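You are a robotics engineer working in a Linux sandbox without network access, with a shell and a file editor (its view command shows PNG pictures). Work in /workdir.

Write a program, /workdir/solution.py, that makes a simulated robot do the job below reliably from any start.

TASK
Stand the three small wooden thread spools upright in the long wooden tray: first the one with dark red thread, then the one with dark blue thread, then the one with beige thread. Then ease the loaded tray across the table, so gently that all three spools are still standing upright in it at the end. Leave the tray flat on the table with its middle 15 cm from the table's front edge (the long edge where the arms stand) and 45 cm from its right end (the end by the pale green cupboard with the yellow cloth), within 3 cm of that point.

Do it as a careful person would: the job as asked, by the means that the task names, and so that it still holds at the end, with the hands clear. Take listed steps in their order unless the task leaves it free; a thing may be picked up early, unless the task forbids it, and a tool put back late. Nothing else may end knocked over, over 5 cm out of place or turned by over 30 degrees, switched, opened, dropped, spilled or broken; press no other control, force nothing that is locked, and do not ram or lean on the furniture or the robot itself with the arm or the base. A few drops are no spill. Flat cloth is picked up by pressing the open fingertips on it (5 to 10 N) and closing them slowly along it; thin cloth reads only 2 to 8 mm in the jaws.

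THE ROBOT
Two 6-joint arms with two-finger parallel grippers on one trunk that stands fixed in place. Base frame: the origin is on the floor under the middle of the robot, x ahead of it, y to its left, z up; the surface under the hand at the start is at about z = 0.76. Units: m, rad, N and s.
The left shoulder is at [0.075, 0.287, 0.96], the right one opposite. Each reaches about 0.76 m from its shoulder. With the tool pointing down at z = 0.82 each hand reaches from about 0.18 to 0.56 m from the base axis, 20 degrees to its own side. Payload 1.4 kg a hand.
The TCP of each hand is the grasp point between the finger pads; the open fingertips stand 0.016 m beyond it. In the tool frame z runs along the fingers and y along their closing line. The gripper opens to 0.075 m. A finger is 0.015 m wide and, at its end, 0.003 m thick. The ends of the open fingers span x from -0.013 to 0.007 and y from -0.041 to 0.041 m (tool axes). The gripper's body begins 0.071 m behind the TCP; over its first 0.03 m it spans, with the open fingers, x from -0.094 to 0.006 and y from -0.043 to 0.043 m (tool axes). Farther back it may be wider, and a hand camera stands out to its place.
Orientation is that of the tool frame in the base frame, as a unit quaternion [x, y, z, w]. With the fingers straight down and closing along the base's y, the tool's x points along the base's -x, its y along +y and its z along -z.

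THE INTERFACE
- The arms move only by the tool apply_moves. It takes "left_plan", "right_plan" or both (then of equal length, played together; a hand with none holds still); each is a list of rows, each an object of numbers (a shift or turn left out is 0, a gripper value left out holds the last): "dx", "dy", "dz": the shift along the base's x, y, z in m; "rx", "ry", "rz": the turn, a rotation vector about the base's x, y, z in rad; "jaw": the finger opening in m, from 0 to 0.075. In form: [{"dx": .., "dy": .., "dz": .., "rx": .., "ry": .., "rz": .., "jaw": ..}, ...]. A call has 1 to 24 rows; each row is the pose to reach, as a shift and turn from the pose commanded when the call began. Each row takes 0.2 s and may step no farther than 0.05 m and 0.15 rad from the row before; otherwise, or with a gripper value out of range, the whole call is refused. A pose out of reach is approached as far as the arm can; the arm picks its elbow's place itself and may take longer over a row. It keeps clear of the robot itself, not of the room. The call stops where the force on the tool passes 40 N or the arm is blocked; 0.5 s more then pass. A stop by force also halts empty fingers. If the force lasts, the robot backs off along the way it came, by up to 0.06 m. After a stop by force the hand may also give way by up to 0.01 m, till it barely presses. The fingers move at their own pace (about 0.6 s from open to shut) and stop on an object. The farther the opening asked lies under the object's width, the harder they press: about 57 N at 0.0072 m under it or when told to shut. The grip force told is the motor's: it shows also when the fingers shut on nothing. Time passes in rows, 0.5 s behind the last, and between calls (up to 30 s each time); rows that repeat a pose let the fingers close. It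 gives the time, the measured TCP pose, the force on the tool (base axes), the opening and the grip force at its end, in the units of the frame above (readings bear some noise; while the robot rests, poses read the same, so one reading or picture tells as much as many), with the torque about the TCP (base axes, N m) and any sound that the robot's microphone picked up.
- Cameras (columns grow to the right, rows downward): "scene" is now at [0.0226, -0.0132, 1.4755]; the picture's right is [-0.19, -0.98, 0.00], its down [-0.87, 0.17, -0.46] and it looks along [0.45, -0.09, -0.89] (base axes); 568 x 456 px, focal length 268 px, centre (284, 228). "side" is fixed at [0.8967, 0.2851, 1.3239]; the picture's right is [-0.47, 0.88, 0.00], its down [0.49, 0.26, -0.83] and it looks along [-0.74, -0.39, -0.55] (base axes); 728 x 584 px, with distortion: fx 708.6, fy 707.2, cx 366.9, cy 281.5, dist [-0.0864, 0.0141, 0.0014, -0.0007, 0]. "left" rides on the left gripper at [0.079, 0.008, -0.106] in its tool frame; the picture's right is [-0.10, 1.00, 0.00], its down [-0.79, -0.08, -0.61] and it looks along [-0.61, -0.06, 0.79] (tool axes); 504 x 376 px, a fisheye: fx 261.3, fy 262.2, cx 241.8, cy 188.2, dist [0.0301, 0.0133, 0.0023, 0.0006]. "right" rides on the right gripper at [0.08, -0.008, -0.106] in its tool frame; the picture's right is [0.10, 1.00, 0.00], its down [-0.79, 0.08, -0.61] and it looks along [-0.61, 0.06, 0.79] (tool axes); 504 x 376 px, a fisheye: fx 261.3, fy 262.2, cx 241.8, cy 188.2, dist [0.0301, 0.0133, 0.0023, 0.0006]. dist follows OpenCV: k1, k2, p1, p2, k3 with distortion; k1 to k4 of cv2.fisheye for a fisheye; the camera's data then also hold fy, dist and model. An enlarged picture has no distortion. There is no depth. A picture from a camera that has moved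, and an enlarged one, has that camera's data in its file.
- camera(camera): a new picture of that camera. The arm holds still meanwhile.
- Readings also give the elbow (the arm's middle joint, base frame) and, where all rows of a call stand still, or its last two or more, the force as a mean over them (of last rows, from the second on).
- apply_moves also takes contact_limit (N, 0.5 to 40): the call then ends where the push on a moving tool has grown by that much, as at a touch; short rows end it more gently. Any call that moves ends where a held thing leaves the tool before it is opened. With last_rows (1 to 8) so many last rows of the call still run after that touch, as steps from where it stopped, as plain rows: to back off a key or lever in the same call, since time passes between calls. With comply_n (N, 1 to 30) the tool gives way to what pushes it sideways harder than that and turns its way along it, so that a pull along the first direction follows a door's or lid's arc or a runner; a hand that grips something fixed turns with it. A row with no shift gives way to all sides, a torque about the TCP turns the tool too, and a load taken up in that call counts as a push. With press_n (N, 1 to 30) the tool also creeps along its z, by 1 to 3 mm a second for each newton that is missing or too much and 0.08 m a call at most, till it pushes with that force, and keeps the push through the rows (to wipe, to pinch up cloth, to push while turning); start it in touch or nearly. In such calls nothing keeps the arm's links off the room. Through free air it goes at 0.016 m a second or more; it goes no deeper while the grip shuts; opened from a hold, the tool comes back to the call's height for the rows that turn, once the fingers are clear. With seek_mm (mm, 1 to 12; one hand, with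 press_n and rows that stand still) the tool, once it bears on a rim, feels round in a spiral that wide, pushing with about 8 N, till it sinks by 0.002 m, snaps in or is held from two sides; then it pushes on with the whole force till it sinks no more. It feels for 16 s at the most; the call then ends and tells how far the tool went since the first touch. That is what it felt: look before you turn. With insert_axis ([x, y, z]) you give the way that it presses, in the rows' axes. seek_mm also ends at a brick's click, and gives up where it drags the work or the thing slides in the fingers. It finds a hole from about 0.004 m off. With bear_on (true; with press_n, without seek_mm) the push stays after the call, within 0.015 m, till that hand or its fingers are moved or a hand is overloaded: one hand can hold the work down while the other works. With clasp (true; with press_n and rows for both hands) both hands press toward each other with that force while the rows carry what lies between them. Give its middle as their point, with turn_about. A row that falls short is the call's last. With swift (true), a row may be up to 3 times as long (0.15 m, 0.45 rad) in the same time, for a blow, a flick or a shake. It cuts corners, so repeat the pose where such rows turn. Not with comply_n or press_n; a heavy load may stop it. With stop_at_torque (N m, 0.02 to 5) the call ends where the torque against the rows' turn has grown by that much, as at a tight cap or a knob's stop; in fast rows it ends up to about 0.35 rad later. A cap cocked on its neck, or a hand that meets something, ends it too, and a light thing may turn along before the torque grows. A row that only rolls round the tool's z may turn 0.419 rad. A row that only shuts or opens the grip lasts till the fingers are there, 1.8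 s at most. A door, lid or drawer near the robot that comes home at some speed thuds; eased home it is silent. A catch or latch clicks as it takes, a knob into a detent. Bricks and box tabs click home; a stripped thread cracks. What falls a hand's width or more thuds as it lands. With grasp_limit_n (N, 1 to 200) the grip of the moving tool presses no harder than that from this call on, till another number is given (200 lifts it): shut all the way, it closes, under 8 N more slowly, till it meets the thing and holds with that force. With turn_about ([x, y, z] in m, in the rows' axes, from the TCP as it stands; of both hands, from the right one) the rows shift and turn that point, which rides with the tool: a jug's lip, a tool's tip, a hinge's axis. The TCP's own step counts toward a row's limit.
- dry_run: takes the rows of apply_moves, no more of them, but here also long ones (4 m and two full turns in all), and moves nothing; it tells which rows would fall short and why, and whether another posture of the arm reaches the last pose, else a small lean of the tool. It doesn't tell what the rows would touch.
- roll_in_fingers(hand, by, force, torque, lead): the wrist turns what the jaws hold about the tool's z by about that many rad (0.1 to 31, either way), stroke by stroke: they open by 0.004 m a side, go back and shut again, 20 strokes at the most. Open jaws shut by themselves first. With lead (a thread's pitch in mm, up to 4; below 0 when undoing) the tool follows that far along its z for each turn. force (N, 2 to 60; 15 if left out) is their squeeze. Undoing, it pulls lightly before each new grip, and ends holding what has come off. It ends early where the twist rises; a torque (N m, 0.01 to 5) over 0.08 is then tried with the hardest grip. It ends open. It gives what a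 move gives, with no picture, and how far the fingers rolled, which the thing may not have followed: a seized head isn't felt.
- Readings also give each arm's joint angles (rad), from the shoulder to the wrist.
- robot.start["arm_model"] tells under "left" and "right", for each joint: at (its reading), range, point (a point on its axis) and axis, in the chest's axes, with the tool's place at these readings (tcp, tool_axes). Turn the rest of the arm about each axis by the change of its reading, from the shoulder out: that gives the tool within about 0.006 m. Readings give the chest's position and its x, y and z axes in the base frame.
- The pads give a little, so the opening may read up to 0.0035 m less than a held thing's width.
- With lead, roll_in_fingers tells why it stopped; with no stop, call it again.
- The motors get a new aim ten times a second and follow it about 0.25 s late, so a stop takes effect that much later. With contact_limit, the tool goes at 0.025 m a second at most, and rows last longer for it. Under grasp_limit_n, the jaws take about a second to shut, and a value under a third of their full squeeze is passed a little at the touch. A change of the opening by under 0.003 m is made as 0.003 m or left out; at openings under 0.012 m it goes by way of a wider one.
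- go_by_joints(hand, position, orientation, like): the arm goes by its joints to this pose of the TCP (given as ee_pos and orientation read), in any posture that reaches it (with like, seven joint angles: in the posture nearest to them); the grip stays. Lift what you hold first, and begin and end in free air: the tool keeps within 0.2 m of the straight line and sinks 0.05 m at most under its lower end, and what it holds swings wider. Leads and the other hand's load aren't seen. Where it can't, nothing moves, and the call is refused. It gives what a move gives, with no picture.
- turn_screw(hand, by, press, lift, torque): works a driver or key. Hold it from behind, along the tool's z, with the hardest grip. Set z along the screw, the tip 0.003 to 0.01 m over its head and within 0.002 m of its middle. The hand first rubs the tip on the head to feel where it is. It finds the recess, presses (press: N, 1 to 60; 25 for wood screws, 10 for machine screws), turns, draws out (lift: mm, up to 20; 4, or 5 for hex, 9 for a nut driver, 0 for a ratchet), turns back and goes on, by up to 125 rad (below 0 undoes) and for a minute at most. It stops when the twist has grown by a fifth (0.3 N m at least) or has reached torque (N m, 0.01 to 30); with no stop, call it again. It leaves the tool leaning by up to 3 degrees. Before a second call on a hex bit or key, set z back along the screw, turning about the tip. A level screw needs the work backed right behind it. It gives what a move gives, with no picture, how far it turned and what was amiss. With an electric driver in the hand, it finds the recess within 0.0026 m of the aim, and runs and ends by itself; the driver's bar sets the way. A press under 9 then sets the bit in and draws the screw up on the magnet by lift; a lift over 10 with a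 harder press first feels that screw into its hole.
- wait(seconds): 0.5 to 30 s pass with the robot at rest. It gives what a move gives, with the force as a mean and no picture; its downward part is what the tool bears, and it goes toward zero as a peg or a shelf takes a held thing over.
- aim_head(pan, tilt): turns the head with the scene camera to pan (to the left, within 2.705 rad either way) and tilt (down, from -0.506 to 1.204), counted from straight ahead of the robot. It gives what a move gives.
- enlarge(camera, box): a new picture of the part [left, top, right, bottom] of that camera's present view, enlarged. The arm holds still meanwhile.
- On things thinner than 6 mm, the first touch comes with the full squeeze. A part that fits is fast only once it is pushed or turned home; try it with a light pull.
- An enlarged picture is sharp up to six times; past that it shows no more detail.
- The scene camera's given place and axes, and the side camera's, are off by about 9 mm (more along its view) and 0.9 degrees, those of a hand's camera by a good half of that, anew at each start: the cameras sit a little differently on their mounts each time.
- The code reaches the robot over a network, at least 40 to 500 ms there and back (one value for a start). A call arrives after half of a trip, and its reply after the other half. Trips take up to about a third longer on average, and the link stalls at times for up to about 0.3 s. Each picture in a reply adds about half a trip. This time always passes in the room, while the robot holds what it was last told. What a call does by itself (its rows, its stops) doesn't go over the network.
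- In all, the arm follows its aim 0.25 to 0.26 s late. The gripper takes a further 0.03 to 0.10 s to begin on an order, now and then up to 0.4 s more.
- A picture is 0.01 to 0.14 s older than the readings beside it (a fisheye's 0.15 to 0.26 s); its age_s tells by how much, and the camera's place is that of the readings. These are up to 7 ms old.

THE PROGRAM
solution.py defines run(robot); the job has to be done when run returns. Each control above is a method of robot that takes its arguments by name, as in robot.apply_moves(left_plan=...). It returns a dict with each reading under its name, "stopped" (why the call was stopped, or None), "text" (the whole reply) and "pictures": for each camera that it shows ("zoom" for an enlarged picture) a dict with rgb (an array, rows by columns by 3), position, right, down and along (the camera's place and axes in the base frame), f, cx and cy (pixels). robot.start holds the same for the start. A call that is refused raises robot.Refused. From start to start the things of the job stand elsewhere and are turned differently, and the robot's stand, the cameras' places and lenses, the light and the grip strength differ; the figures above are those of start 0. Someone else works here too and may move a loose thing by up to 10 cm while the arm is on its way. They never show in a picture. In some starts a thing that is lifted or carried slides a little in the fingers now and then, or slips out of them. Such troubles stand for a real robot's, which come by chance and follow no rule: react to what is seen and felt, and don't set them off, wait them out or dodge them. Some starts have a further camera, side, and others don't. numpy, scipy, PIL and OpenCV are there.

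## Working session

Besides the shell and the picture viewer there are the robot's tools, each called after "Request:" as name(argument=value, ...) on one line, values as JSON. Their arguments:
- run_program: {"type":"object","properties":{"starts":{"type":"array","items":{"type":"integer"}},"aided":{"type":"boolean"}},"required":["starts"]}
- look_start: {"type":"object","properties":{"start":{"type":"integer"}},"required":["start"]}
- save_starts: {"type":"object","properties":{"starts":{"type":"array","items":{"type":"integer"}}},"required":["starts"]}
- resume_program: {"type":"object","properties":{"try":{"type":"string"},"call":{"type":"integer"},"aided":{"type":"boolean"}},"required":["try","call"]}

Start 0 reads:
time: 0.0
left_ee_pos: [0.2585, 0.09, 1.0143]
left_orientation: [0.002, 1.0, 0.001, 0.004]
left_contact_force: [0.0, 0.9, 0.6]
left_torque: [0.02, -0.02, 0.0]
left_grip_width: 0.075
left_grip_force: 0.1
left_joint angles: [0.716, 0.19, 0.0, 1.48, 1.468, 1.576, 0.714]
left_elbow: [0.1129, 0.2539, 1.2189]
right_ee_pos: [0.3061, -0.1305, 0.9567]
right_orientation: [-0.002, 1.0, 0.003, -0.001]
right_contact_force: [0.1, 0.3, 0.3]
right_torque: [-0.01, 0.0, 0.04]
right_grip_width: 0.075
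right_grip_force: 0.0
right_joint angles: [0.527, 0.244, 0.0, 1.642, 1.251, 1.564, 0.524]
right_elbow: [0.1321, -0.2581, 1.216]
chest position: [0.0, -0.0, 0.9599]
chest axes: [[1.0, -0.0002, 0.0], [0.0002, 1.0, 0.0], [0.0, 0.0, 1.0]]
head pan, tilt: [-0.188, 1.089]
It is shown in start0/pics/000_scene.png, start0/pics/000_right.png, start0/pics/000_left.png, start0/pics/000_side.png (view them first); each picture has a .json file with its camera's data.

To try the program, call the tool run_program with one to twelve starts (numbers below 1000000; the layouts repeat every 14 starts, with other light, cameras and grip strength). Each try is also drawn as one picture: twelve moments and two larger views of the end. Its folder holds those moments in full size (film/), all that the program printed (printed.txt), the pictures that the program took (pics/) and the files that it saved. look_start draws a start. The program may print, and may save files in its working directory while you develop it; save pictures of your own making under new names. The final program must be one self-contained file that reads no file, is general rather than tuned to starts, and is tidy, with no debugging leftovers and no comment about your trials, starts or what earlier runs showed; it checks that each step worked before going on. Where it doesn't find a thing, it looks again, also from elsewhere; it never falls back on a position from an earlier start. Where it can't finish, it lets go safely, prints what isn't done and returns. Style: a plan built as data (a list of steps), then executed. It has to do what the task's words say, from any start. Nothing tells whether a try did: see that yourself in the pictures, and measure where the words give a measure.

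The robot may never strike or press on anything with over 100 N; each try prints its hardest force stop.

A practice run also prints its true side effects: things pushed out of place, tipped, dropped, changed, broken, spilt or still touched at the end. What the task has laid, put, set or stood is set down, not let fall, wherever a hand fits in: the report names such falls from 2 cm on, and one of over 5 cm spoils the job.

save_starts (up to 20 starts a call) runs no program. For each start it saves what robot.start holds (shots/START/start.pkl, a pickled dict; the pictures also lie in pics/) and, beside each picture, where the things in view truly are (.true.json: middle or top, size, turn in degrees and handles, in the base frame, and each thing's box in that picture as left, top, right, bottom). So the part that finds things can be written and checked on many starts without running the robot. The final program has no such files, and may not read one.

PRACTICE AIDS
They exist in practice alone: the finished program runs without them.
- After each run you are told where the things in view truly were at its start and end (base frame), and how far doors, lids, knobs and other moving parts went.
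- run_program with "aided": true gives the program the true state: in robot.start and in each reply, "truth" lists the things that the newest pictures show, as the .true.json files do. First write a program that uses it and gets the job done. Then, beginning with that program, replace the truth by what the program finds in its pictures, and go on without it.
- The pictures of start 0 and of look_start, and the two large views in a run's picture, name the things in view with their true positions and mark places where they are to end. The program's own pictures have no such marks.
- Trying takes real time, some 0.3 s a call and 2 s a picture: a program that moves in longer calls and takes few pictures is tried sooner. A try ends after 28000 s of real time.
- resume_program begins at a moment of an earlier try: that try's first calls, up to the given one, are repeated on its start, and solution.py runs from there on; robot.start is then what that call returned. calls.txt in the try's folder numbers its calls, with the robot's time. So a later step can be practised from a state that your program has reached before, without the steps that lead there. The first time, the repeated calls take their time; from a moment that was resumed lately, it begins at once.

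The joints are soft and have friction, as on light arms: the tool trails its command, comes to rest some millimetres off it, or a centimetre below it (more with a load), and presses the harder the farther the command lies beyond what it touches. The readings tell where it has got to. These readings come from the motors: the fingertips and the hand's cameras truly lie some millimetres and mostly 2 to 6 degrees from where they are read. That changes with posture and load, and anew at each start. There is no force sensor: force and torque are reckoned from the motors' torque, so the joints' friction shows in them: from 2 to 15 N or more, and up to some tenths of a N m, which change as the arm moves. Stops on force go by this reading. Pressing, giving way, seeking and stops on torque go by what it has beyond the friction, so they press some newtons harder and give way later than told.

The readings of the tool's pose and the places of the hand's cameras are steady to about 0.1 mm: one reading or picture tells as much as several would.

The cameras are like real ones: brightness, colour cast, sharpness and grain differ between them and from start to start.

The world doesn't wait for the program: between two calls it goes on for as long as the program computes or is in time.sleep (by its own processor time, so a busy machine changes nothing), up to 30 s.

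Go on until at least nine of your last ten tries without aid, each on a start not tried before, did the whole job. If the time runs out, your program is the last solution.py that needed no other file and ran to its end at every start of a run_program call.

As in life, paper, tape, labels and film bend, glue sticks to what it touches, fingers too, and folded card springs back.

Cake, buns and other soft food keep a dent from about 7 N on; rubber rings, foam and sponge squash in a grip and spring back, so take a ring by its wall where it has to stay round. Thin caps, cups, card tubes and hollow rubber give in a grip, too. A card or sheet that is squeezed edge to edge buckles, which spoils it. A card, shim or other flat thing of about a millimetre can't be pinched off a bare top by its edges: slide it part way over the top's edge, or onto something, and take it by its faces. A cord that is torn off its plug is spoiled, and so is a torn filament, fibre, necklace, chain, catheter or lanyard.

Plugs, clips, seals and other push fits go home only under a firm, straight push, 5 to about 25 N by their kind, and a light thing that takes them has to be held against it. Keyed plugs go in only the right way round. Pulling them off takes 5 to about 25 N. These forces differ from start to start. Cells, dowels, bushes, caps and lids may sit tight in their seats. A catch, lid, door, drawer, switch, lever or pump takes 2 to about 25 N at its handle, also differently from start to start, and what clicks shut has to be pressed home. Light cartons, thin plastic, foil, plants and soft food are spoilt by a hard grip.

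```bash
cd /workdir; ls -laR . | head -50; cat start0/pics/*.json; nproc; free -g
```

```text
.:
total 16
drwxr-xr-x  4 agent agent 4096 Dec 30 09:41 .
drwxr-xr-x 22 root  root  4096 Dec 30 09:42 ..
drwxr-xr-x  2 agent agent 4096 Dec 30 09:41 pics
drwxr-xr-x  3 agent agent 4096 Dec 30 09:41 start0

./pics:
total 8
drwxr-xr-x 2 agent agent 4096 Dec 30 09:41 .
drwxr-xr-x 4 agent agent 4096 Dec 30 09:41 ..

./start0:
total 12
drwxr-xr-x 3 agent agent 4096 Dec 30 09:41 .
drwxr-xr-x 4 agent agent 4096 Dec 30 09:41 ..
drwxr-xr-x 2 agent agent 4096 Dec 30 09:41 pics

./start0/pics:
total 1564
drwxr-xr-x 2 agent agent   4096 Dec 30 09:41 .
drwxr-xr-x 3 agent agent   4096 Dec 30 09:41 ..
-rw-r--r-- 1 agent agent    272 Jan  1  1970 000_left.json
-rw-r--r-- 1 agent agent 280897 Jan  1  1970 000_left.png
-rw-r--r-- 1 agent agent    271 Jan  1  1970 000_right.json
-rw-r--r-- 1 agent agent 294327 Jan  1  1970 000_right.png
-rw-r--r-- 1 agent agent    200 Jan  1  1970 000_scene.json
-rw-r--r-- 1 agent agent 381268 Jan  1  1970 000_scene.png
-rw-r--r-- 1 agent agent    277 Jan  1  1970 000_side.json
-rw-r--r-- 1 agent agent 610652 Jan  1  1970 000_side.png
{"position": [0.179, 0.099, 1.1201], "right": [0.1013, 0.9949, 0.0019], "down": [0.7821, -0.0808, 0.6178], "along": [0.6148, -0.0611, -0.7863], "f": 261.3, "cx": 241.8, "cy": 188.2, "fy": 262.2, "dist": [0.0301, 0.0133, 0.0023, 0.0006], "model": "fisheye", "age_s": 0.223}{"position": [0.2272, -0.1389, 1.0638], "right": [-0.099, 0.995, 0.0072], "down": [0.7872, 0.074, 0.6122], "along": [0.6087, 0.0663, -0.7906], "f": 261.3, "cx": 241.8, "cy": 188.2, "fy": 262.2, "dist": [0.0301, 0.0133, 0.0023, 0.0006], "model": "fisheye", "age_s": 0.194}{"position": [0.0226, -0.0132, 1.4755], "right": [-0.1883, -0.9821, 0.0], "down": [-0.8704, 0.1669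, -0.4631], "along": [0.4549, -0.0872, -0.8863], "f": 267.5, "cx": 284.0, "cy": 228.0, "age_s": 0.097}{"position": [0.8967, 0.2851, 1.3239], "right": [-0.4707, 0.8823, 0.0], "down": [0.4878, 0.2602, -0.8333], "along": [-0.7352, -0.3922, -0.5529], "f": 708.6, "cx": 366.9, "cy": 281.5, "fy": 707.2, "dist": [-0.0864, 0.0141, 0.0014, -0.0007, 0], "model": "radial", "age_s": 0.082}2
               total        used        free      shared  buff/cache   available
Mem:               3           0           3           0           0           3
Swap:              0           0           0
```

View /workdir/start0/pics/000_scene.png

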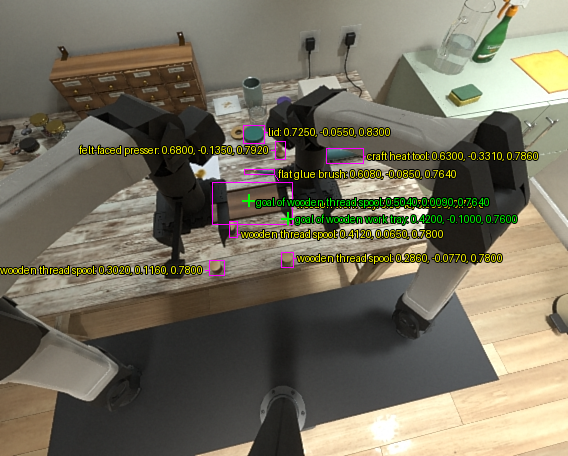

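View /workdir/start0/pics/000_side.png

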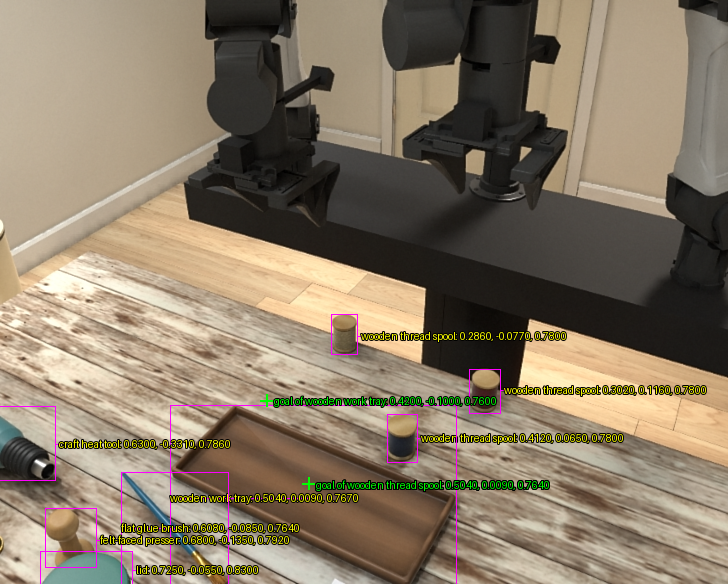

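View /workdir/start0/pics/000_left.png

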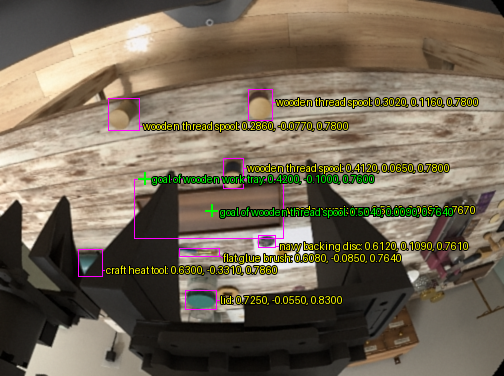

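View /workdir/start0/pics/000_right.png

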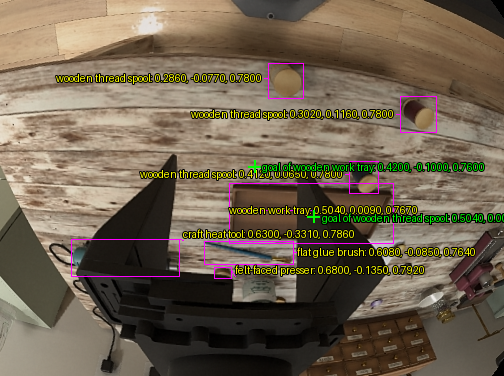

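Request:
save_starts(starts=[0,1,2,3,4,5,6,7,8,9,10,11,12,13])

```text
shots/0: start.pkl, pics/000_scene.true.json, pics/000_right.true.json, pics/000_left.true.json, pics/000_side.true.json
shots/1: start.pkl, pics/000_scene.true.json, pics/000_right.true.json, pics/000_left.true.json, pics/000_side.true.json
shots/2: start.pkl, pics/000_scene.true.json, pics/000_right.true.json, pics/000_left.true.json, pics/000_side.true.json
shots/3: start.pkl, pics/000_scene.true.json, pics/000_right.true.json, pics/000_left.true.json, pics/000_side.true.json
shots/4: start.pkl, pics/000_scene.true.json, pics/000_right.true.json, pics/000_left.true.json, pics/000_side.true.json
shots/5: start.pkl, pics/000_scene.true.json, pics/000_right.true.json, pics/000_left.true.json, pics/000_side.true.json
shots/6: start.pkl, pics/000_scene.true.json, pics/000_right.true.json, pics/000_left.true.json, pics/000_side.true.json
shots/7: start.pkl, pics/000_scene.true.json, pics/000_right.true.json, pics/000_left.true.json, pics/000_side.true.json
shots/8: start.pkl, pics/000_scene.true.json, pics/000_right.true.json, pics/000_left.true.json, pics/000_side.true.json
shots/9: start.pkl, pics/000_scene.true.json, pics/000_right.true.json, pics/000_left.true.json, pics/000_side.true.json
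shots/10: start.pkl, pics/000_scene.true.json, pics/000_right.true.json, pics/000_left.true.json, pics/000_side.true.json
shots/11: start.pkl, pics/000_scene.true.json, pics/000_right.true.json, pics/000_left.true.json, pics/000_side.true.json
shots/12: start.pkl, pics/000_scene.true.json, pics/000_right.true.json, pics/000_left.true.json, pics/000_side.true.json
shots/13: start.pkl, pics/000_scene.true.json, pics/000_right.true.json, pics/000_left.true.json, pics/000_side.true.json
```

```bash
cd /workdir; ls shots/0 shots/0/pics; cat shots/0/pics/000_scene.true.json; echo; cat shots/0/pics/000_side.true.json; python3 -c "
import pickle
d=pickle.load(open('shots/0/start.pkl','rb'))
for k,v in d.items():
    if k=='pictures':
        for c,p in v.items(): print(c,{a:(b if a!='rgb' else b.shape) for a,b in p.items()})
    else: print(k,v)
"; python3 -V; python3 -c "import cv2,scipy,numpy;print(cv2.__version__,scipy.__version__,numpy.__version__)"; pip list 2>/dev/null
```

```text
shots/0:
pics
start.pkl

shots/0/pics:
000_left.json
000_left.png
000_left.true.json
000_right.json
000_right.png
000_right.true.json
000_scene.json
000_scene.png
000_scene.true.json
000_side.json
000_side.png
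000_side.true.json
{"time_s": 0.0, "things": [{"name": "wooden thread spool", "centre": [0.302, 0.116, 0.78], "size": [0.031, 0.031, 0.04], "yaw": 17.0, "tilt": 0, "foot_top_z": [0.76, 0.8], "box": [209, 260, 224, 275]}, {"name": "work tray", "top": [0.504, 0.009, 0.764], "size": [0.26, 0.1], "yaw": -90.0}, {"name": "wooden thread spool", "centre": [0.412, 0.065, 0.78], "size": [0.031, 0.031, 0.04], "yaw": -11.0, "tilt": 0, "foot_top_z": [0.76, 0.8], "box": [229, 221, 237, 237]}, {"name": "wooden thread spool", "centre": [0.286, -0.077, 0.78], "size": [0.031, 0.031, 0.04], "yaw": -73.0, "tilt": 0, "foot_top_z": [0.76, 0.8], "box": [281, 252, 293, 267]}, {"name": "wooden work tray", "centre": [0.504, 0.009, 0.767], "size": [0.27, 0.11, 0.014], "yaw": -90.0, "tilt": 0, "foot_top_z": [0.76, 0.774], "box": [212, 182, 292, 224]}, {"name": "craft table front strip", "top": [0.4, 0.25, 0.76], "size": [1.44, 0.24], "yaw": -90.0}, {"name": "flat glue brush", "centre": [0.608, -0.085, 0.764], "size": [0.18, 0.011, 0.008], "yaw": 73.0, "tilt": 0, "foot_top_z": [0.759, 0.769], "box": [244, 169, 274, 174]}, {"name": "felt-faced presser", "centre": [0.68, -0.135, 0.792], "size": [0.035, 0.035, 0.064], "yaw": -90.0, "tilt": 0, "foot_top_z": [0.76, 0.824], "box": [275, 141, 285, 159]}, {"name": "craft heat tool", "centre": [0.63, -0.331, 0.786], "size": [0.219, 0.051, 0.052], "yaw": -90.0, "tilt": 0, "foot_top_z": [0.76, 0.811], "box": [326, 148, 363, 163]}, {"name": "navy backing disc", "centre": [0.612, 0.109, 0.761], "size": [0.038, 0.038, 0.0], "yaw": -90.0, "tilt": 0, "foot_top_z": [0.76, 0.761]}, {"name": "lid", "centre": [0.725, -0.055, 0.83], "size": [0.07, 0.069, 0.013], "yaw": -90.0, "tilt": 0, "foot_top_z": [0.823, 0.836], "box": [243, 125, 264, 143]}]}
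{"time_s": 0.0, "things": [{"name": "wooden thread spool", "centre": [0.302, 0.116, 0.78], "size": [0.031, 0.031, 0.04], "yaw": 17.0, "tilt": 0, "foot_top_z": [0.76, 0.8], "box": [469, 369, 500, 413]}, {"name": "work tray", "top": [0.504, 0.009, 0.764], "size": [0.26, 0.1], "yaw": -90.0}, {"name": "wooden thread spool", "centre": [0.412, 0.065, 0.78], "size": [0.031, 0.031, 0.04], "yaw": -11.0, "tilt": 0, "foot_top_z": [0.76, 0.8], "box": [387, 414, 417, 462]}, {"name": "wooden thread spool", "centre": [0.286, -0.077, 0.78], "size": [0.031, 0.031, 0.04], "yaw": -73.0, "tilt": 0, "foot_top_z": [0.76, 0.8], "box": [331, 314, 357, 354]}, {"name": "wooden work tray", "centre": [0.504, 0.009, 0.767], "size": [0.27, 0.11, 0.014], "yaw": -90.0, "tilt": 0, "foot_top_z": [0.76, 0.774], "box": [170, 405, 456, 589]}, {"name": "craft table front strip", "top": [0.4, 0.25, 0.76], "size": [1.44, 0.24], "yaw": -90.0}, {"name": "flat glue brush", "centre": [0.608, -0.085, 0.764], "size": [0.18, 0.011, 0.008], "yaw": 73.0, "tilt": 0, "foot_top_z": [0.759, 0.769], "box": [121, 472, 228, 590]}, {"name": "felt-faced presser", "centre": [0.68, -0.135, 0.792], "size": [0.035, 0.035, 0.064], "yaw": -90.0, "tilt": 0, "foot_top_z": [0.76, 0.824], "box": [45, 508, 96, 567]}, {"name": "craft heat tool", "centre": [0.63, -0.331, 0.786], "size": [0.219, 0.051, 0.052], "yaw": -90.0, "tilt": 0, "foot_top_z": [0.76, 0.811], "box": [-18, 406, 55, 480]}, {"name": "navy backing disc", "centre": [0.612, 0.109, 0.761], "size": [0.038, 0.038, 0.0], "yaw": -90.0, "tilt": 0, "foot_top_z": [0.76, 0.761]}, {"name": "lid", "centre": [0.725, -0.055, 0.83], "size": [0.07, 0.069, 0.013], "yaw": -90.0, "tilt": 0, "foot_top_z": [0.823, 0.836], "box": [40, 551, 132, 589]}]}stopped None
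text time: 0.0
left_ee_pos: [0.2585, 0.09, 1.0143]
left_orientation: [0.002, 1.0, 0.001, 0.004]
left_contact_force: [0.0, 0.9, 0.6]
left_torque: [0.02, -0.02, 0.0]
left_grip_width: 0.075
left_grip_force: 0.1
left_joint angles: [0.716, 0.19, 0.0, 1.48, 1.468, 1.576, 0.714]
left_elbow: [0.1129, 0.2539, 1.2189]
right_ee_pos: [0.3061, -0.1305, 0.9567]
right_orientation: [-0.002, 1.0, 0.003, -0.001]
right_contact_force: [0.1, 0.3, 0.3]
right_torque: [-0.01, 0.0, 0.04]
right_grip_width: 0.075
right_grip_force: 0.0
right_joint angles: [0.527, 0.244, 0.0, 1.642, 1.251, 1.564, 0.524]
right_elbow: [0.1321, -0.2581, 1.216]
chest position: [0.0, -0.0, 0.9599]
chest axes: [[1.0, -0.0002, 0.0], [0.0002, 1.0, 0.0], [0.0, 0.0, 1.0]]
head pan, tilt: [-0.188, 1.089]
time 0.0
left_ee_pos [0.2585, 0.09, 1.0143]
left_orientation [0.002, 1.0, 0.001, 0.004]
left_contact_force [0.0, 0.9, 0.6]
left_torque [0.02, -0.02, 0.0]
left_grip_width 0.075
left_grip_force 0.1
left_joint angles [0.716, 0.19, 0.0, 1.48, 1.468, 1.576, 0.714]
left_elbow [0.1129, 0.2539, 1.2189]
right_ee_pos [0.3061, -0.1305, 0.9567]
right_orientation [-0.002, 1.0, 0.003, -0.001]
right_contact_force [0.1, 0.3, 0.3]
right_torque [-0.01, 0.0, 0.04]
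right_grip_width 0.075
right_grip_force 0.0
right_joint angles [0.527, 0.244, 0.0, 1.642, 1.251, 1.564, 0.524]
right_elbow [0.1321, -0.2581, 1.216]
chest position [0.0, -0.0, 0.9599]
chest axes [[1.0, -0.0002, 0.0], [0.0002, 1.0, 0.0], [0.0, 0.0, 1.0]]
head pan, tilt [-0.188, 1.089]
scene {'position': array([ 0.0226, -0.0132,  1.4755]), 'right': array([-0.1883, -0.9821,  0.    ]), 'down': array([-0.8704,  0.1669, -0.4631]), 'along': array([ 0.4549, -0.0872, -0.8863]), 'f': 267.5, 'cx': 284.0, 'cy': 228.0, 'age_s': 0.097, 'rgb': (456, 568, 3)}
right {'position': array([ 0.2272, -0.1389,  1.0638]), 'right': array([-0.099 ,  0.995 ,  0.0072]), 'down': array([0.7872, 0.074 , 0.6122]), 'along': array([ 0.6087,  0.0663, -0.7906]), 'f': 261.3, 'cx': 241.8, 'cy': 188.2, 'fy': 262.2, 'dist': array([0.0301, 0.0133, 0.0023, 0.0006]), 'model': 'fisheye', 'age_s': 0.194, 'rgb': (376, 504, 3)}
left {'position': array([0.179 , 0.099 , 1.1201]), 'right': array([0.1013, 0.9949, 0.0019]), 'down': array([ 0.7821, -0.0808,  0.6178]), 'along': array([ 0.6148, -0.0611, -0.7863]), 'f': 261.3, 'cx': 241.8, 'cy': 188.2, 'fy': 262.2, 'dist': array([0.0301, 0.0133, 0.0023, 0.0006]), 'model': 'fisheye', 'age_s': 0.223, 'rgb': (376, 504, 3)}
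side {'position': array([0.8967, 0.2851, 1.3239]), 'right': array([-0.4707,  0.8823,  0.    ]), 'down': array([ 0.4878,  0.2602, -0.8333]), 'along': array([-0.7352, -0.3922, -0.5529]), 'f': 708.6, 'cx': 366.9, 'cy': 281.5, 'fy': 707.2, 'dist': array([-0.0864,  0.0141,  0.0014, -0.0007,  0.    ]), 'model': 'radial', 'age_s': 0.082, 'rgb': (584, 728, 3)}
arm_model {'left': {'at': [0.71628, 0.19024, 0.0, 1.47934, 1.46747, 1.57603, 0.71384], 'range': [[-2.58309, 3.01942], [-1.53589, 2.05949], [0.0, 0.0], [0.03491, 3.05433], [-1.53589, 1.53589], [0.03491, 3.10669], [-2.05949, 2.05949]], 'point': [[0.06, 0.3, -0.0409], [0.0751, 0.2868, 0.0], [0.0751, 0.2868, 0.0], [0.1127, 0.2541, 0.2592], [0.3011, 0.0901, 0.2947], [0.3311, 0.064, 0.2209], [0.3016, 0.0899, 0.1854]], 'axis': [[0.0, 0.0, -1.0], [0.6566, 0.7542, 0.0], [0.0, 0.0, 0.0], [0.6566, 0.7542, 0.0], [0.6566, 0.7542, 0.0], [0.7542, -0.6566, 0.0045], [-0.0068, -0.001, 1.0]], 'slides': [False, False, False, False, False, False, False], 'tcp': [0.2585, 0.0902, 0.0542], 'tool_axes': [[-1.0, 0.0025, -0.0068], [0.0025, 1.0, 0.001], [0.0068, 0.001, -1.0]]}, 'right': {'at': [0.52639, 0.24452, 0.0, 1.64288, 1.25158, 1.56416, 0.52342], 'range': [[-2.58309, 3.01942], [-1.53589, 2.05949], [0.0, 0.0], [0.03491, 3.05433], [-1.53589, 1.53589], [0.03491, 3.10669], [-2.05949, 2.05949]], 'point': [[0.06, -0.3, -0.0409], [0.0773, -0.2899, 0.0], [0.0773, -0.2899, 0.0], [0.1325, -0.2578, 0.2561], [0.35, -0.1315, 0.2369], [0.3843, -0.1115, 0.163], [0.3502, -0.1311, 0.1276]], 'axis': [[0.0, 0.0, 1.0], [-0.5024, 0.8646, 0.0], [0.0, 0.0, 0.0], [-0.5024, 0.8646, 0.0], [-0.5024, 0.8646, 0.0], [-0.8646, -0.5024, -0.0028], [-0.001, 0.0072, -1.0]], 'slides': [False, False, False, False, False, False, False], 'tcp': [0.306, -0.1303, -0.0033], 'tool_axes':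 [[-1.0, -0.0029, 0.001], [-0.0029, 1.0, 0.0072], [-0.001, 0.0072, -1.0]]}}
Python 3.13.15
4.12.0 1.16.1 2.3.5
```

```bash
cd /workdir; cat > summ.py <<'E'
import json,glob,pickle,sys
for s in range(14):
    T={}
    for f in glob.glob(f'shots/{s}/pics/*.true.json'):
        for t in json.load(open(f))['things']:
            T[(t['name'],tuple(t.get('centre',t.get('top'))))]=t
    d=pickle.load(open(f'shots/{s}/start.pkl','rb'))
    print('==',s,d['left_ee_pos'],d['right_ee_pos'],d['head pan, tilt'],d['chest position'],list(d['pictures']))
    for k,t in sorted(T.items()):
        print('   ',k,t['size'],t['yaw'],t.get('tilt'))
E
python3 summ.py
python3 -c "
from PIL import Image
for cam in ['scene','side','left','right']:
    ims=[Image.open(f'shots/{s}/pics/000_{cam}.png').resize((480,384)) for s in range(14) if __import__('os').path.exists(f'shots/{s}/pics/000_{cam}.png')]
    W=Image.new('RGB',(480*4,384*4))
    for i,im in enumerate(ims): W.paste(im,(480*(i%4),384*(i//4)))
    W.save(f'/tmp/m_{cam}.png')
"
```

```text
== 0 [0.2585, 0.09, 1.0143] [0.3061, -0.1305, 0.9567] [-0.188, 1.089] [0.0, -0.0, 0.9599] ['scene', 'right', 'left', 'side']
    ('craft heat tool', (0.63, -0.331, 0.786)) [0.219, 0.051, 0.052] -90.0 0
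    ('craft table front strip', (0.4, 0.25, 0.76)) [1.44, 0.24] -90.0 None
    ('felt-faced presser', (0.68, -0.135, 0.792)) [0.035, 0.035, 0.064] -90.0 0
    ('flat glue brush', (0.608, -0.085, 0.764)) [0.18, 0.011, 0.008] 73.0 0
    ('lid', (0.725, -0.055, 0.83)) [0.07, 0.069, 0.013] -90.0 0
    ('navy backing disc', (0.612, 0.109, 0.761)) [0.038, 0.038, 0.0] -90.0 0
    ('wooden thread spool', (0.286, -0.077, 0.78)) [0.031, 0.031, 0.04] -73.0 0
    ('wooden thread spool', (0.302, 0.116, 0.78)) [0.031, 0.031, 0.04] 17.0 0
    ('wooden thread spool', (0.412, 0.065, 0.78)) [0.031, 0.031, 0.04] -11.0 0
    ('wooden work tray', (0.504, 0.009, 0.767)) [0.27, 0.11, 0.014] -90.0 0
    ('work tray', (0.504, 0.009, 0.764)) [0.26, 0.1] -90.0 None
== 1 [0.3401, 0.2039, 0.9566] [0.3105, -0.1245, 0.9568] [-0.052, 0.829] [-0.0001, -0.0002, 0.9599] ['scene', 'right', 'left', 'side']
    ('craft table front strip', (0.45, 0.25, 0.76)) [1.44, 0.24] -90.0 None
    ('flat glue brush', (0.658, -0.085, 0.764)) [0.18, 0.011, 0.008] 73.0 0Traceback (most recent call last):
  File "/workdir/summ.py", line 10, in <module>
    print('   ',k,t['size'],t['yaw'],t.get('tilt'))
                  ~^^^^^^^^
KeyError: 'size'
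```

View /tmp/m_scene.png

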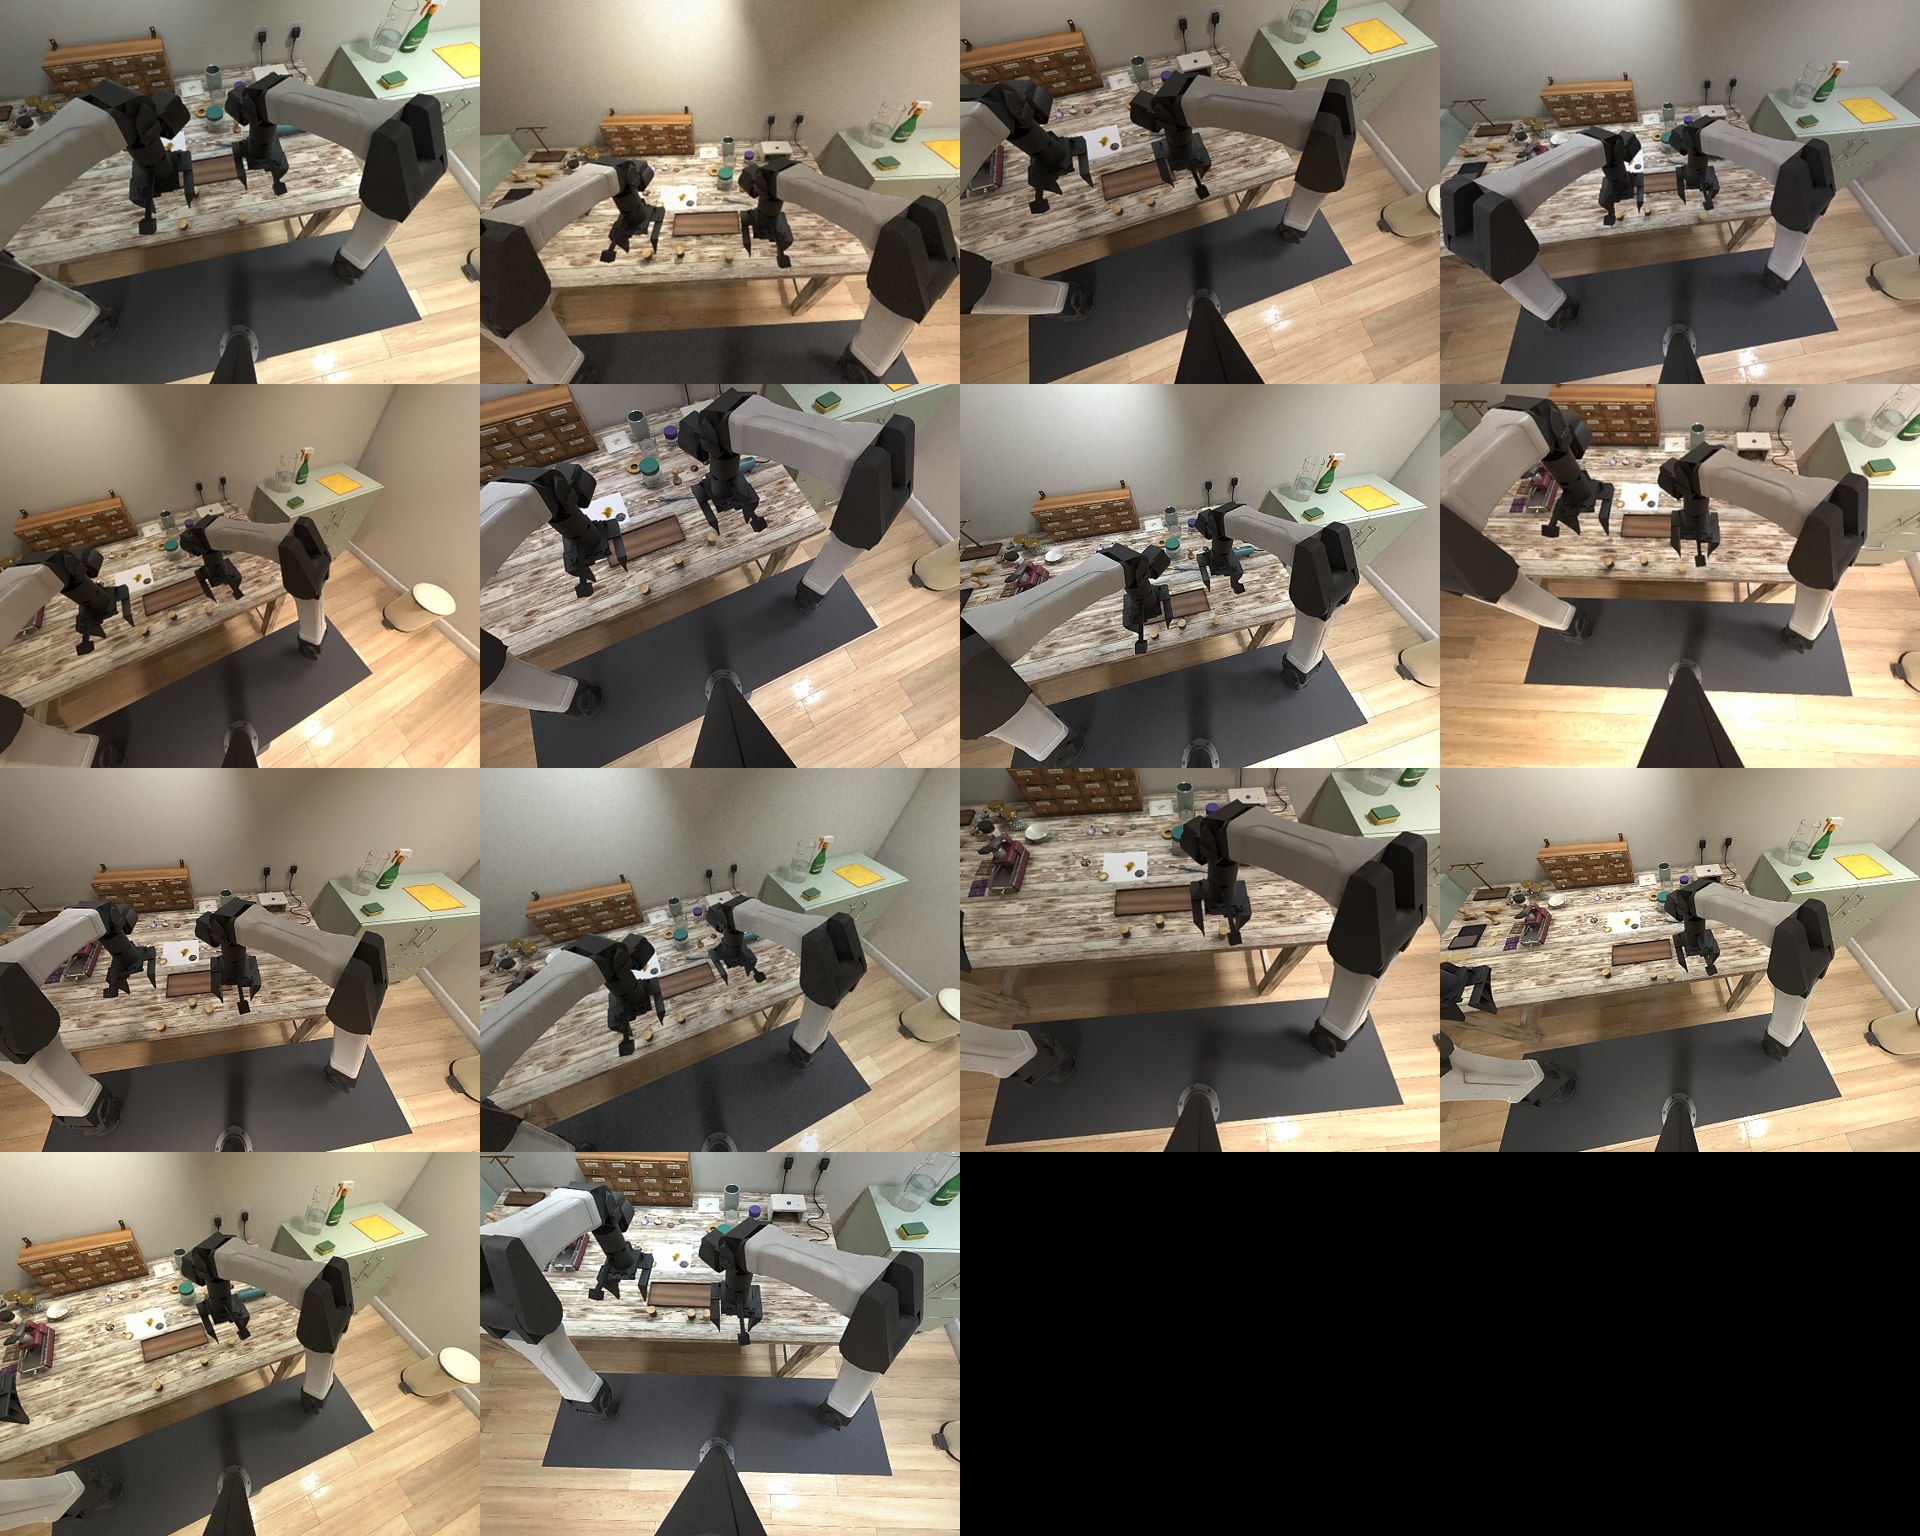

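```bash
cd /workdir; cat > summ.py <<'E'
import json,glob,pickle,sys
for s in (map(int,sys.argv[1:]) if len(sys.argv)>1 else range(14)):
    T={}
    for f in glob.glob(f'shots/{s}/pics/*.true.json'):
        for t in json.load(open(f))['things']:
            T[(t['name'],tuple(t.get('centre',t.get('top',[]))))]=t
    d=pickle.load(open(f'shots/{s}/start.pkl','rb'))
    print('==',s,d['left_ee_pos'],d['left_orientation'],d['right_ee_pos'],d['right_orientation'],d['head pan, tilt'],list(d['pictures']), d['pictures']['scene']['position'],d['pictures']['scene']['f'],d['pictures']['scene']['rgb'].shape, d['pictures']['scene'].get('dist'),d['pictures']['right']['f'],d['pictures']['right']['rgb'].shape,d['pictures']['right'].get('model'))
    for k,t in sorted(T.items()):
        if 'spool' in k[0] or 'wooden work' in k[0] or 'strip' in k[0]:
            print('   ',k,t.get('size'),t.get('yaw'),t.get('tilt'))
E
python3 summ.py; cat shots/1/pics/000_scene.true.json
```

```text
== 0 [0.2585, 0.09, 1.0143] [0.002, 1.0, 0.001, 0.004] [0.3061, -0.1305, 0.9567] [-0.002, 1.0, 0.003, -0.001] [-0.188, 1.089] ['scene', 'right', 'left', 'side'] [ 0.0226 -0.0132  1.4755] 267.5 (456, 568, 3) None 261.3 (376, 504, 3) fisheye
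    ('craft table front strip', (0.4, 0.25, 0.76)) [1.44, 0.24] -90.0 None
    ('wooden thread spool', (0.286, -0.077, 0.78)) [0.031, 0.031, 0.04] -73.0 0
    ('wooden thread spool', (0.302, 0.116, 0.78)) [0.031, 0.031, 0.04] 17.0 0
    ('wooden thread spool', (0.412, 0.065, 0.78)) [0.031, 0.031, 0.04] -11.0 0
    ('wooden work tray', (0.504, 0.009, 0.767)) [0.27, 0.11, 0.014] -90.0 0
== 1 [0.3401, 0.2039, 0.9566] [0.0, 1.0, 0.003, 0.003] [0.3105, -0.1245, 0.9568] [-0.002, 1.0, 0.0, 0.004] [-0.052, 0.829] ['scene', 'right', 'left', 'side'] [ 0.0418 -0.0047  1.4962] 251.6 (456, 568, 3) None 261.3 (376, 504, 3) fisheye
    ('craft table front strip', (0.45, 0.25, 0.76)) [1.44, 0.24] -90.0 None
    ('wooden thread spool', (0.388, -0.044, 0.78)) [0.031, 0.031, 0.04] 125.0 0
    ('wooden thread spool', (0.409, 0.246, 0.78)) [0.031, 0.031, 0.04] 172.0 0
    ('wooden thread spool', (0.415, 0.131, 0.78)) [0.031, 0.031, 0.04] 51.0 0
    ('wooden work tray', (0.547, 0.036, 0.767)) [0.27, 0.11, 0.014] -90.0 0
== 2 [0.3239, 0.2249, 0.9976] [0.0, 1.0, 0.008, -0.005] [0.2653, -0.0634, 0.9792] [-0.001, 1.0, -0.002, 0.002] [-0.304, 1.162] ['scene', 'right', 'left', 'side'] [ 0.0149 -0.0191  1.4707] 249.4 (456, 568, 3) None 261.3 (376, 504, 3) fisheye
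    ('craft table front strip', (0.4, 0.3, 0.76)) [1.44, 0.24] -90.0 None
    ('wooden thread spool', (0.319, 0.072, 0.78)) [0.031, 0.031, 0.04] -39.0 0
    ('wooden thread spool', (0.323, 0.188, 0.78)) [0.031, 0.031, 0.04] 76.0 0
    ('wooden thread spool', (0.401, -0.132, 0.78)) [0.031, 0.031, 0.04] -91.0 0
    ('wooden work tray', (0.436, 0.096, 0.767)) [0.27, 0.11, 0.014] -90.0 0
== 3 [0.3122, 0.1158, 0.957] [0.001, 1.0, -0.004, 0.001] [0.3164, -0.1047, 0.9567] [-0.001, 1.0, 0.005, 0.001] [-0.14, 1.009] ['scene', 'right', 'left', 'side'] [ 0.0291 -0.0106  1.4813] 222.4 (456, 568, 3) None 261.3 (376, 504, 3) fisheye
    ('craft table front strip', (0.45, 0.25, 0.76)) [1.44, 0.24] -90.0 None
    ('wooden thread spool', (0.336, -0.149, 0.78)) [0.031, 0.031, 0.04] 81.0 0
    ('wooden thread spool', (0.387, 0.186, 0.78)) [0.031, 0.031, 0.04] -170.0 0
    ('wooden thread spool', (0.395, 0.071, 0.78)) [0.031, 0.031, 0.04] -143.0 0
    ('wooden work tray', (0.549, 0.027, 0.767)) [0.27, 0.11, 0.014] -90.0 0
== 4 [0.3361, 0.2061, 0.9785] [0.001, 1.0, -0.003, 0.001] [0.314, -0.1122, 0.9572] [-0.001, 1.0, 0.005, 0.003] [-0.454, 0.949] ['scene', 'right', 'left', 'side'] [ 0.026  -0.0351  1.4859] 218.1 (456, 568, 3) None 261.3 (376, 504, 3) fisheye
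    ('craft table front strip', (0.45, 0.3, 0.76)) [1.44, 0.24] -90.0 None
    ('wooden thread spool', (0.374, -0.055, 0.78)) [0.031, 0.031, 0.04] 33.0 0
    ('wooden thread spool', (0.401, 0.203, 0.78)) [0.031, 0.031, 0.04] 73.0 0
    ('wooden thread spool', (0.419, 0.087, 0.78)) [0.031, 0.031, 0.04] -61.0 0
    ('wooden work tray', (0.528, 0.058, 0.767)) [0.27, 0.11, 0.014] -90.0 0
== 5 [0.3046, 0.1407, 0.9567] [0.001, 1.0, 0.001, 0.005] [0.2869, -0.1717, 0.9905] [0.002, 1.0, 0.004, 0.002] [-0.408, 1.201] ['scene', 'right', 'left', 'side'] [ 0.0096 -0.0241  1.4682] 278.8 (456, 568, 3) None 261.3 (376, 504, 3) fisheye
    ('craft table front strip', (0.4, 0.25, 0.76)) [1.44, 0.24] -90.0 None
    ('wooden thread spool', (0.302, 0.109, 0.78)) [0.031, 0.031, 0.04] 1.0 0
    ('wooden thread spool', (0.352, -0.021, 0.78)) [0.031, 0.031, 0.04] 16.0 0
    ('wooden thread spool', (0.381, -0.152, 0.78)) [0.031, 0.031, 0.04] 156.0 0
    ('wooden work tray', (0.483, 0.059, 0.767)) [0.27, 0.11, 0.014] -90.0 0
== 6 [0.266, 0.0573, 0.9569] [0.002, 1.0, -0.004, -0.002] [0.3535, -0.1727, 0.9565] [-0.002, 1.0, 0.004, -0.002] [-0.23, 0.942] ['scene', 'right', 'left', 'side'] [ 0.0325 -0.0184  1.4865] 229.8 (456, 568, 3) None 261.3 (376, 504, 3) fisheye
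    ('craft table front strip', (0.4, 0.25, 0.76)) [1.44, 0.24] -90.0 None
    ('wooden thread spool', (0.309, -0.151, 0.78)) [0.031, 0.031, 0.04] 34.0 0
    ('wooden thread spool', (0.318, 0.084, 0.78)) [0.031, 0.031, 0.04] -112.0 0
    ('wooden thread spool', (0.332, -0.023, 0.78)) [0.031, 0.031, 0.04] -31.0 0
    ('wooden work tray', (0.426, -0.013, 0.767)) [0.27, 0.11, 0.014] -90.0 0
== 7 [0.3051, 0.2515, 1.0139] [-0.001, 1.0, 0.003, 0.002] [0.2721, -0.0111, 0.9567] [-0.002, 1.0, 0.004, -0.001] [0.028, 1.201] ['scene', 'right', 'left', 'side'] [0.0145 0.0017 1.4682] 239.2 (456, 568, 3) None 261.3 (376, 504, 3) fisheye
    ('craft table front strip', (0.4, 0.3, 0.76)) [1.44, 0.24] -90.0 None
    ('wooden thread spool', (0.299, 0.016, 0.78)) [0.031, 0.031, 0.04] 128.0 0
    ('wooden thread spool', (0.317, 0.289, 0.78)) [0.031, 0.031, 0.04] 35.0 0
    ('wooden thread spool', (0.328, 0.16, 0.78)) [0.031, 0.031, 0.04] 24.0 0
    ('wooden work tray', (0.495, 0.135, 0.767)) [0.27, 0.11, 0.014] -90.0 0
== 8 [0.3612, 0.2294, 0.9563] [0.001, 1.0, -0.004, 0.001] [0.2694, -0.0447, 0.9961] [0.0, 1.0, 0.002, 0.003] [-0.145, 0.941] ['scene', 'right', 'left', 'side'] [ 0.0339 -0.0117  1.4867] 232.5 (456, 568, 3) None 261.3 (376, 504, 3) fisheye
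    ('craft table front strip', (0.4, 0.25, 0.76)) [1.44, 0.24] -90.0 None
    ('wooden thread spool', (0.297, 0.216, 0.78)) [0.031, 0.031, 0.04] -106.0 0
    ('wooden thread spool', (0.337, 0.044, 0.78)) [0.031, 0.031, 0.04] -137.0 0
    ('wooden thread spool', (0.372, 0.107, 0.78)) [0.031, 0.031, 0.04] 70.0 0
    ('wooden work tray', (0.474, 0.08, 0.767)) [0.27, 0.11, 0.014] -90.0 0
== 9 [0.2615, 0.0726, 0.9999] [0.003, 1.0, -0.005, -0.002] [0.3319, -0.2135, 0.9563] [0.001, 1.0, 0.004, 0.001] [-0.38, 0.927] ['scene', 'right', 'left', 'side'] [ 0.0298 -0.0304  1.4878] 231.2 (456, 568, 3) None 261.3 (376, 504, 3) fisheye
    ('craft table front strip', (0.4, 0.2, 0.76)) [1.44, 0.24] -90.0 None
    ('wooden thread spool', (0.312, -0.182, 0.78)) [0.031, 0.031, 0.04] 158.0 0
    ('wooden thread spool', (0.322, 0.127, 0.78)) [0.031, 0.031, 0.04] 20.0 0
    ('wooden thread spool', (0.34, 0.002, 0.78)) [0.031, 0.031, 0.04] 10.0 0
    ('wooden work tray', (0.508, -0.05, 0.767)) [0.27, 0.11, 0.014] -90.0 0
== 10 [0.245, 0.4776, 1.0153] [-0.002, 1.0, 0.006, -0.001] [0.3217, -0.0843, 0.9567] [-0.001, 1.0, 0.004, -0.001] [-0.066, 1.15] ['scene', 'right', 'left', 'side'] [ 0.0187 -0.0043  1.4714] 288.2 (456, 568, 3) None 261.3 (376, 504, 3) fisheye
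    ('craft table front strip', (0.5, 0.3, 0.76)) [1.44, 0.24] -90.0 None
    ('wooden thread spool', (0.415, -0.116, 0.78)) [0.031, 0.031, 0.04] 94.0 0
    ('wooden thread spool', (0.448, 0.196, 0.78)) [0.031, 0.031, 0.04] 69.0 0
    ('wooden thread spool', (0.475, 0.085, 0.78)) [0.031, 0.031, 0.04] -156.0 0
    ('wooden work tray', (0.579, 0.106, 0.767)) [0.27, 0.11, 0.014] -90.0 0
== 11 [0.246, 0.481, 1.0021] [-0.001, 1.0, 0.006, -0.003] [0.3153, -0.1117, 0.9572] [-0.001, 1.0, 0.003, 0.004] [-0.162, 1.0] ['scene', 'right', 'left', 'side'] [ 0.0295 -0.0124  1.482 ] 223.0 (456, 568, 3) None 261.3 (376, 504, 3) fisheye
    ('craft table front strip', (0.5, 0.25, 0.76)) [1.44, 0.24] -90.0 None
    ('wooden thread spool', (0.384, -0.032, 0.78)) [0.031, 0.031, 0.04] -95.0 0
    ('wooden thread spool', (0.401, 0.038, 0.78)) [0.031, 0.031, 0.04] 106.0 0
    ('wooden thread spool', (0.443, 0.229, 0.78)) [0.031, 0.031, 0.04] -118.0 0
    ('wooden work tray', (0.542, 0.081, 0.767)) [0.27, 0.11, 0.014] -90.0 0
== 12 [0.2665, 0.4546, 0.9861] [-0.001, 1.0, 0.006, 0.001] [0.3113, -0.1173, 0.9954] [-0.001, 1.0, 0.003, 0.0] [-0.386, 1.049] ['scene', 'right', 'left', 'side'] [ 0.0215 -0.0274  1.4783] 228.1 (456, 568, 3) None 261.3 (376, 504, 3) fisheye
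    ('craft table front strip', (0.4, 0.25, 0.76)) [1.44, 0.24] -90.0 None
    ('wooden thread spool', (0.326, 0.16, 0.78)) [0.031, 0.031, 0.04] -157.0 0
    ('wooden thread spool', (0.362, -0.028, 0.78)) [0.031, 0.031, 0.04] 89.0 0
    ('wooden thread spool', (0.404, -0.156, 0.78)) [0.031, 0.031, 0.04] 62.0 0
    ('wooden work tray', (0.504, 0.062, 0.767)) [0.27, 0.11, 0.014] -90.0 0
== 13 [0.3623, 0.2543, 0.9563] [0.0, 1.0, 0.002, 0.002] [0.2704, -0.0373, 0.9567] [-0.001, 1.0, 0.0, 0.002] [0.024, 1.183] ['scene', 'right', 'left', 'side'] [0.0159 0.0016 1.4693] 258.2 (456, 568, 3) None 261.3 (376, 504, 3) fisheye
    ('craft table front strip', (0.45, 0.3, 0.76)) [1.44, 0.24] -90.0 None
    ('wooden thread spool', (0.406, 0.051, 0.78)) [0.031, 0.031, 0.04] 29.0 0
    ('wooden thread spool', (0.407, 0.107, 0.78)) [0.031, 0.031, 0.04] 84.0 0
    ('wooden thread spool', (0.415, 0.251, 0.78)) [0.031, 0.031, 0.04] -98.0 0
    ('wooden work tray', (0.506, 0.146, 0.767)) [0.27, 0.11, 0.014] -90.0 0
{"time_s": 0.0, "things": [{"name": "wooden thread spool", "centre": [0.409, 0.246, 0.78], "size": [0.031, 0.031, 0.04], "yaw": 172.0, "tilt": 0, "foot_top_z": [0.76, 0.8], "box": [192, 296, 205, 311]}, {"name": "work tray", "top": [0.547, 0.036, 0.764], "size": [0.26, 0.1], "yaw": -90.0}, {"name": "wooden thread spool", "centre": [0.415, 0.131, 0.78], "size": [0.031, 0.031, 0.04], "yaw": 51.0, "tilt": 0, "foot_top_z": [0.76, 0.8], "box": [231, 292, 243, 308]}, {"name": "wooden thread spool", "centre": [0.388, -0.044, 0.78], "size": [0.031, 0.031, 0.04], "yaw": 125.0, "tilt": 0, "foot_top_z": [0.76, 0.8], "box": [290, 298, 300, 313]}, {"name": "wooden work tray", "centre": [0.547, 0.036, 0.767], "size": [0.27, 0.11, 0.014], "yaw": -90.0, "tilt": 0, "foot_top_z": [0.76, 0.774], "box":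 [227, 250, 309, 281]}, {"name": "craft table front strip", "top": [0.45, 0.25, 0.76], "size": [1.44, 0.24], "yaw": -90.0}, {"name": "ochre-inked charm", "centre": [0.661, 0.247, 0.764], "size": [0.038, 0.055, 0.008], "yaw": -52.0, "tilt": 3, "foot_top_z": [0.758, 0.769], "box": [207, 238, 218, 245]}, {"name": "navy backing disc", "centre": [0.662, 0.109, 0.761], "size": [0.038, 0.038, 0.0], "yaw": -90.0, "tilt": 0, "foot_top_z": [0.76, 0.761], "box": [244, 238, 254, 246]}, {"name": "flat glue brush", "centre": [0.658, -0.085, 0.764], "size": [0.18, 0.011, 0.008], "yaw": 73.0, "tilt": 0, "foot_top_z": [0.759, 0.769], "box": [277, 234, 324, 245]}, {"name": "ink-stained scrap paper", "centre": [0.703, 0.165, 0.76], "corners": [[0.775, 0.082, 0.76], [0.776, 0.247, 0.763], [0.63, 0.248, 0.76], [0.629, 0.082, 0.763]], "top_z": 0.763, "own_corners": [[0.63, 0.248, 0.76], [0.629, 0.082, 0.763], [0.775, 0.082, 0.76], [0.776, 0.247, 0.763]], "lies_open": 1.0, "box": [212, 220, 257, 249]}]}
```

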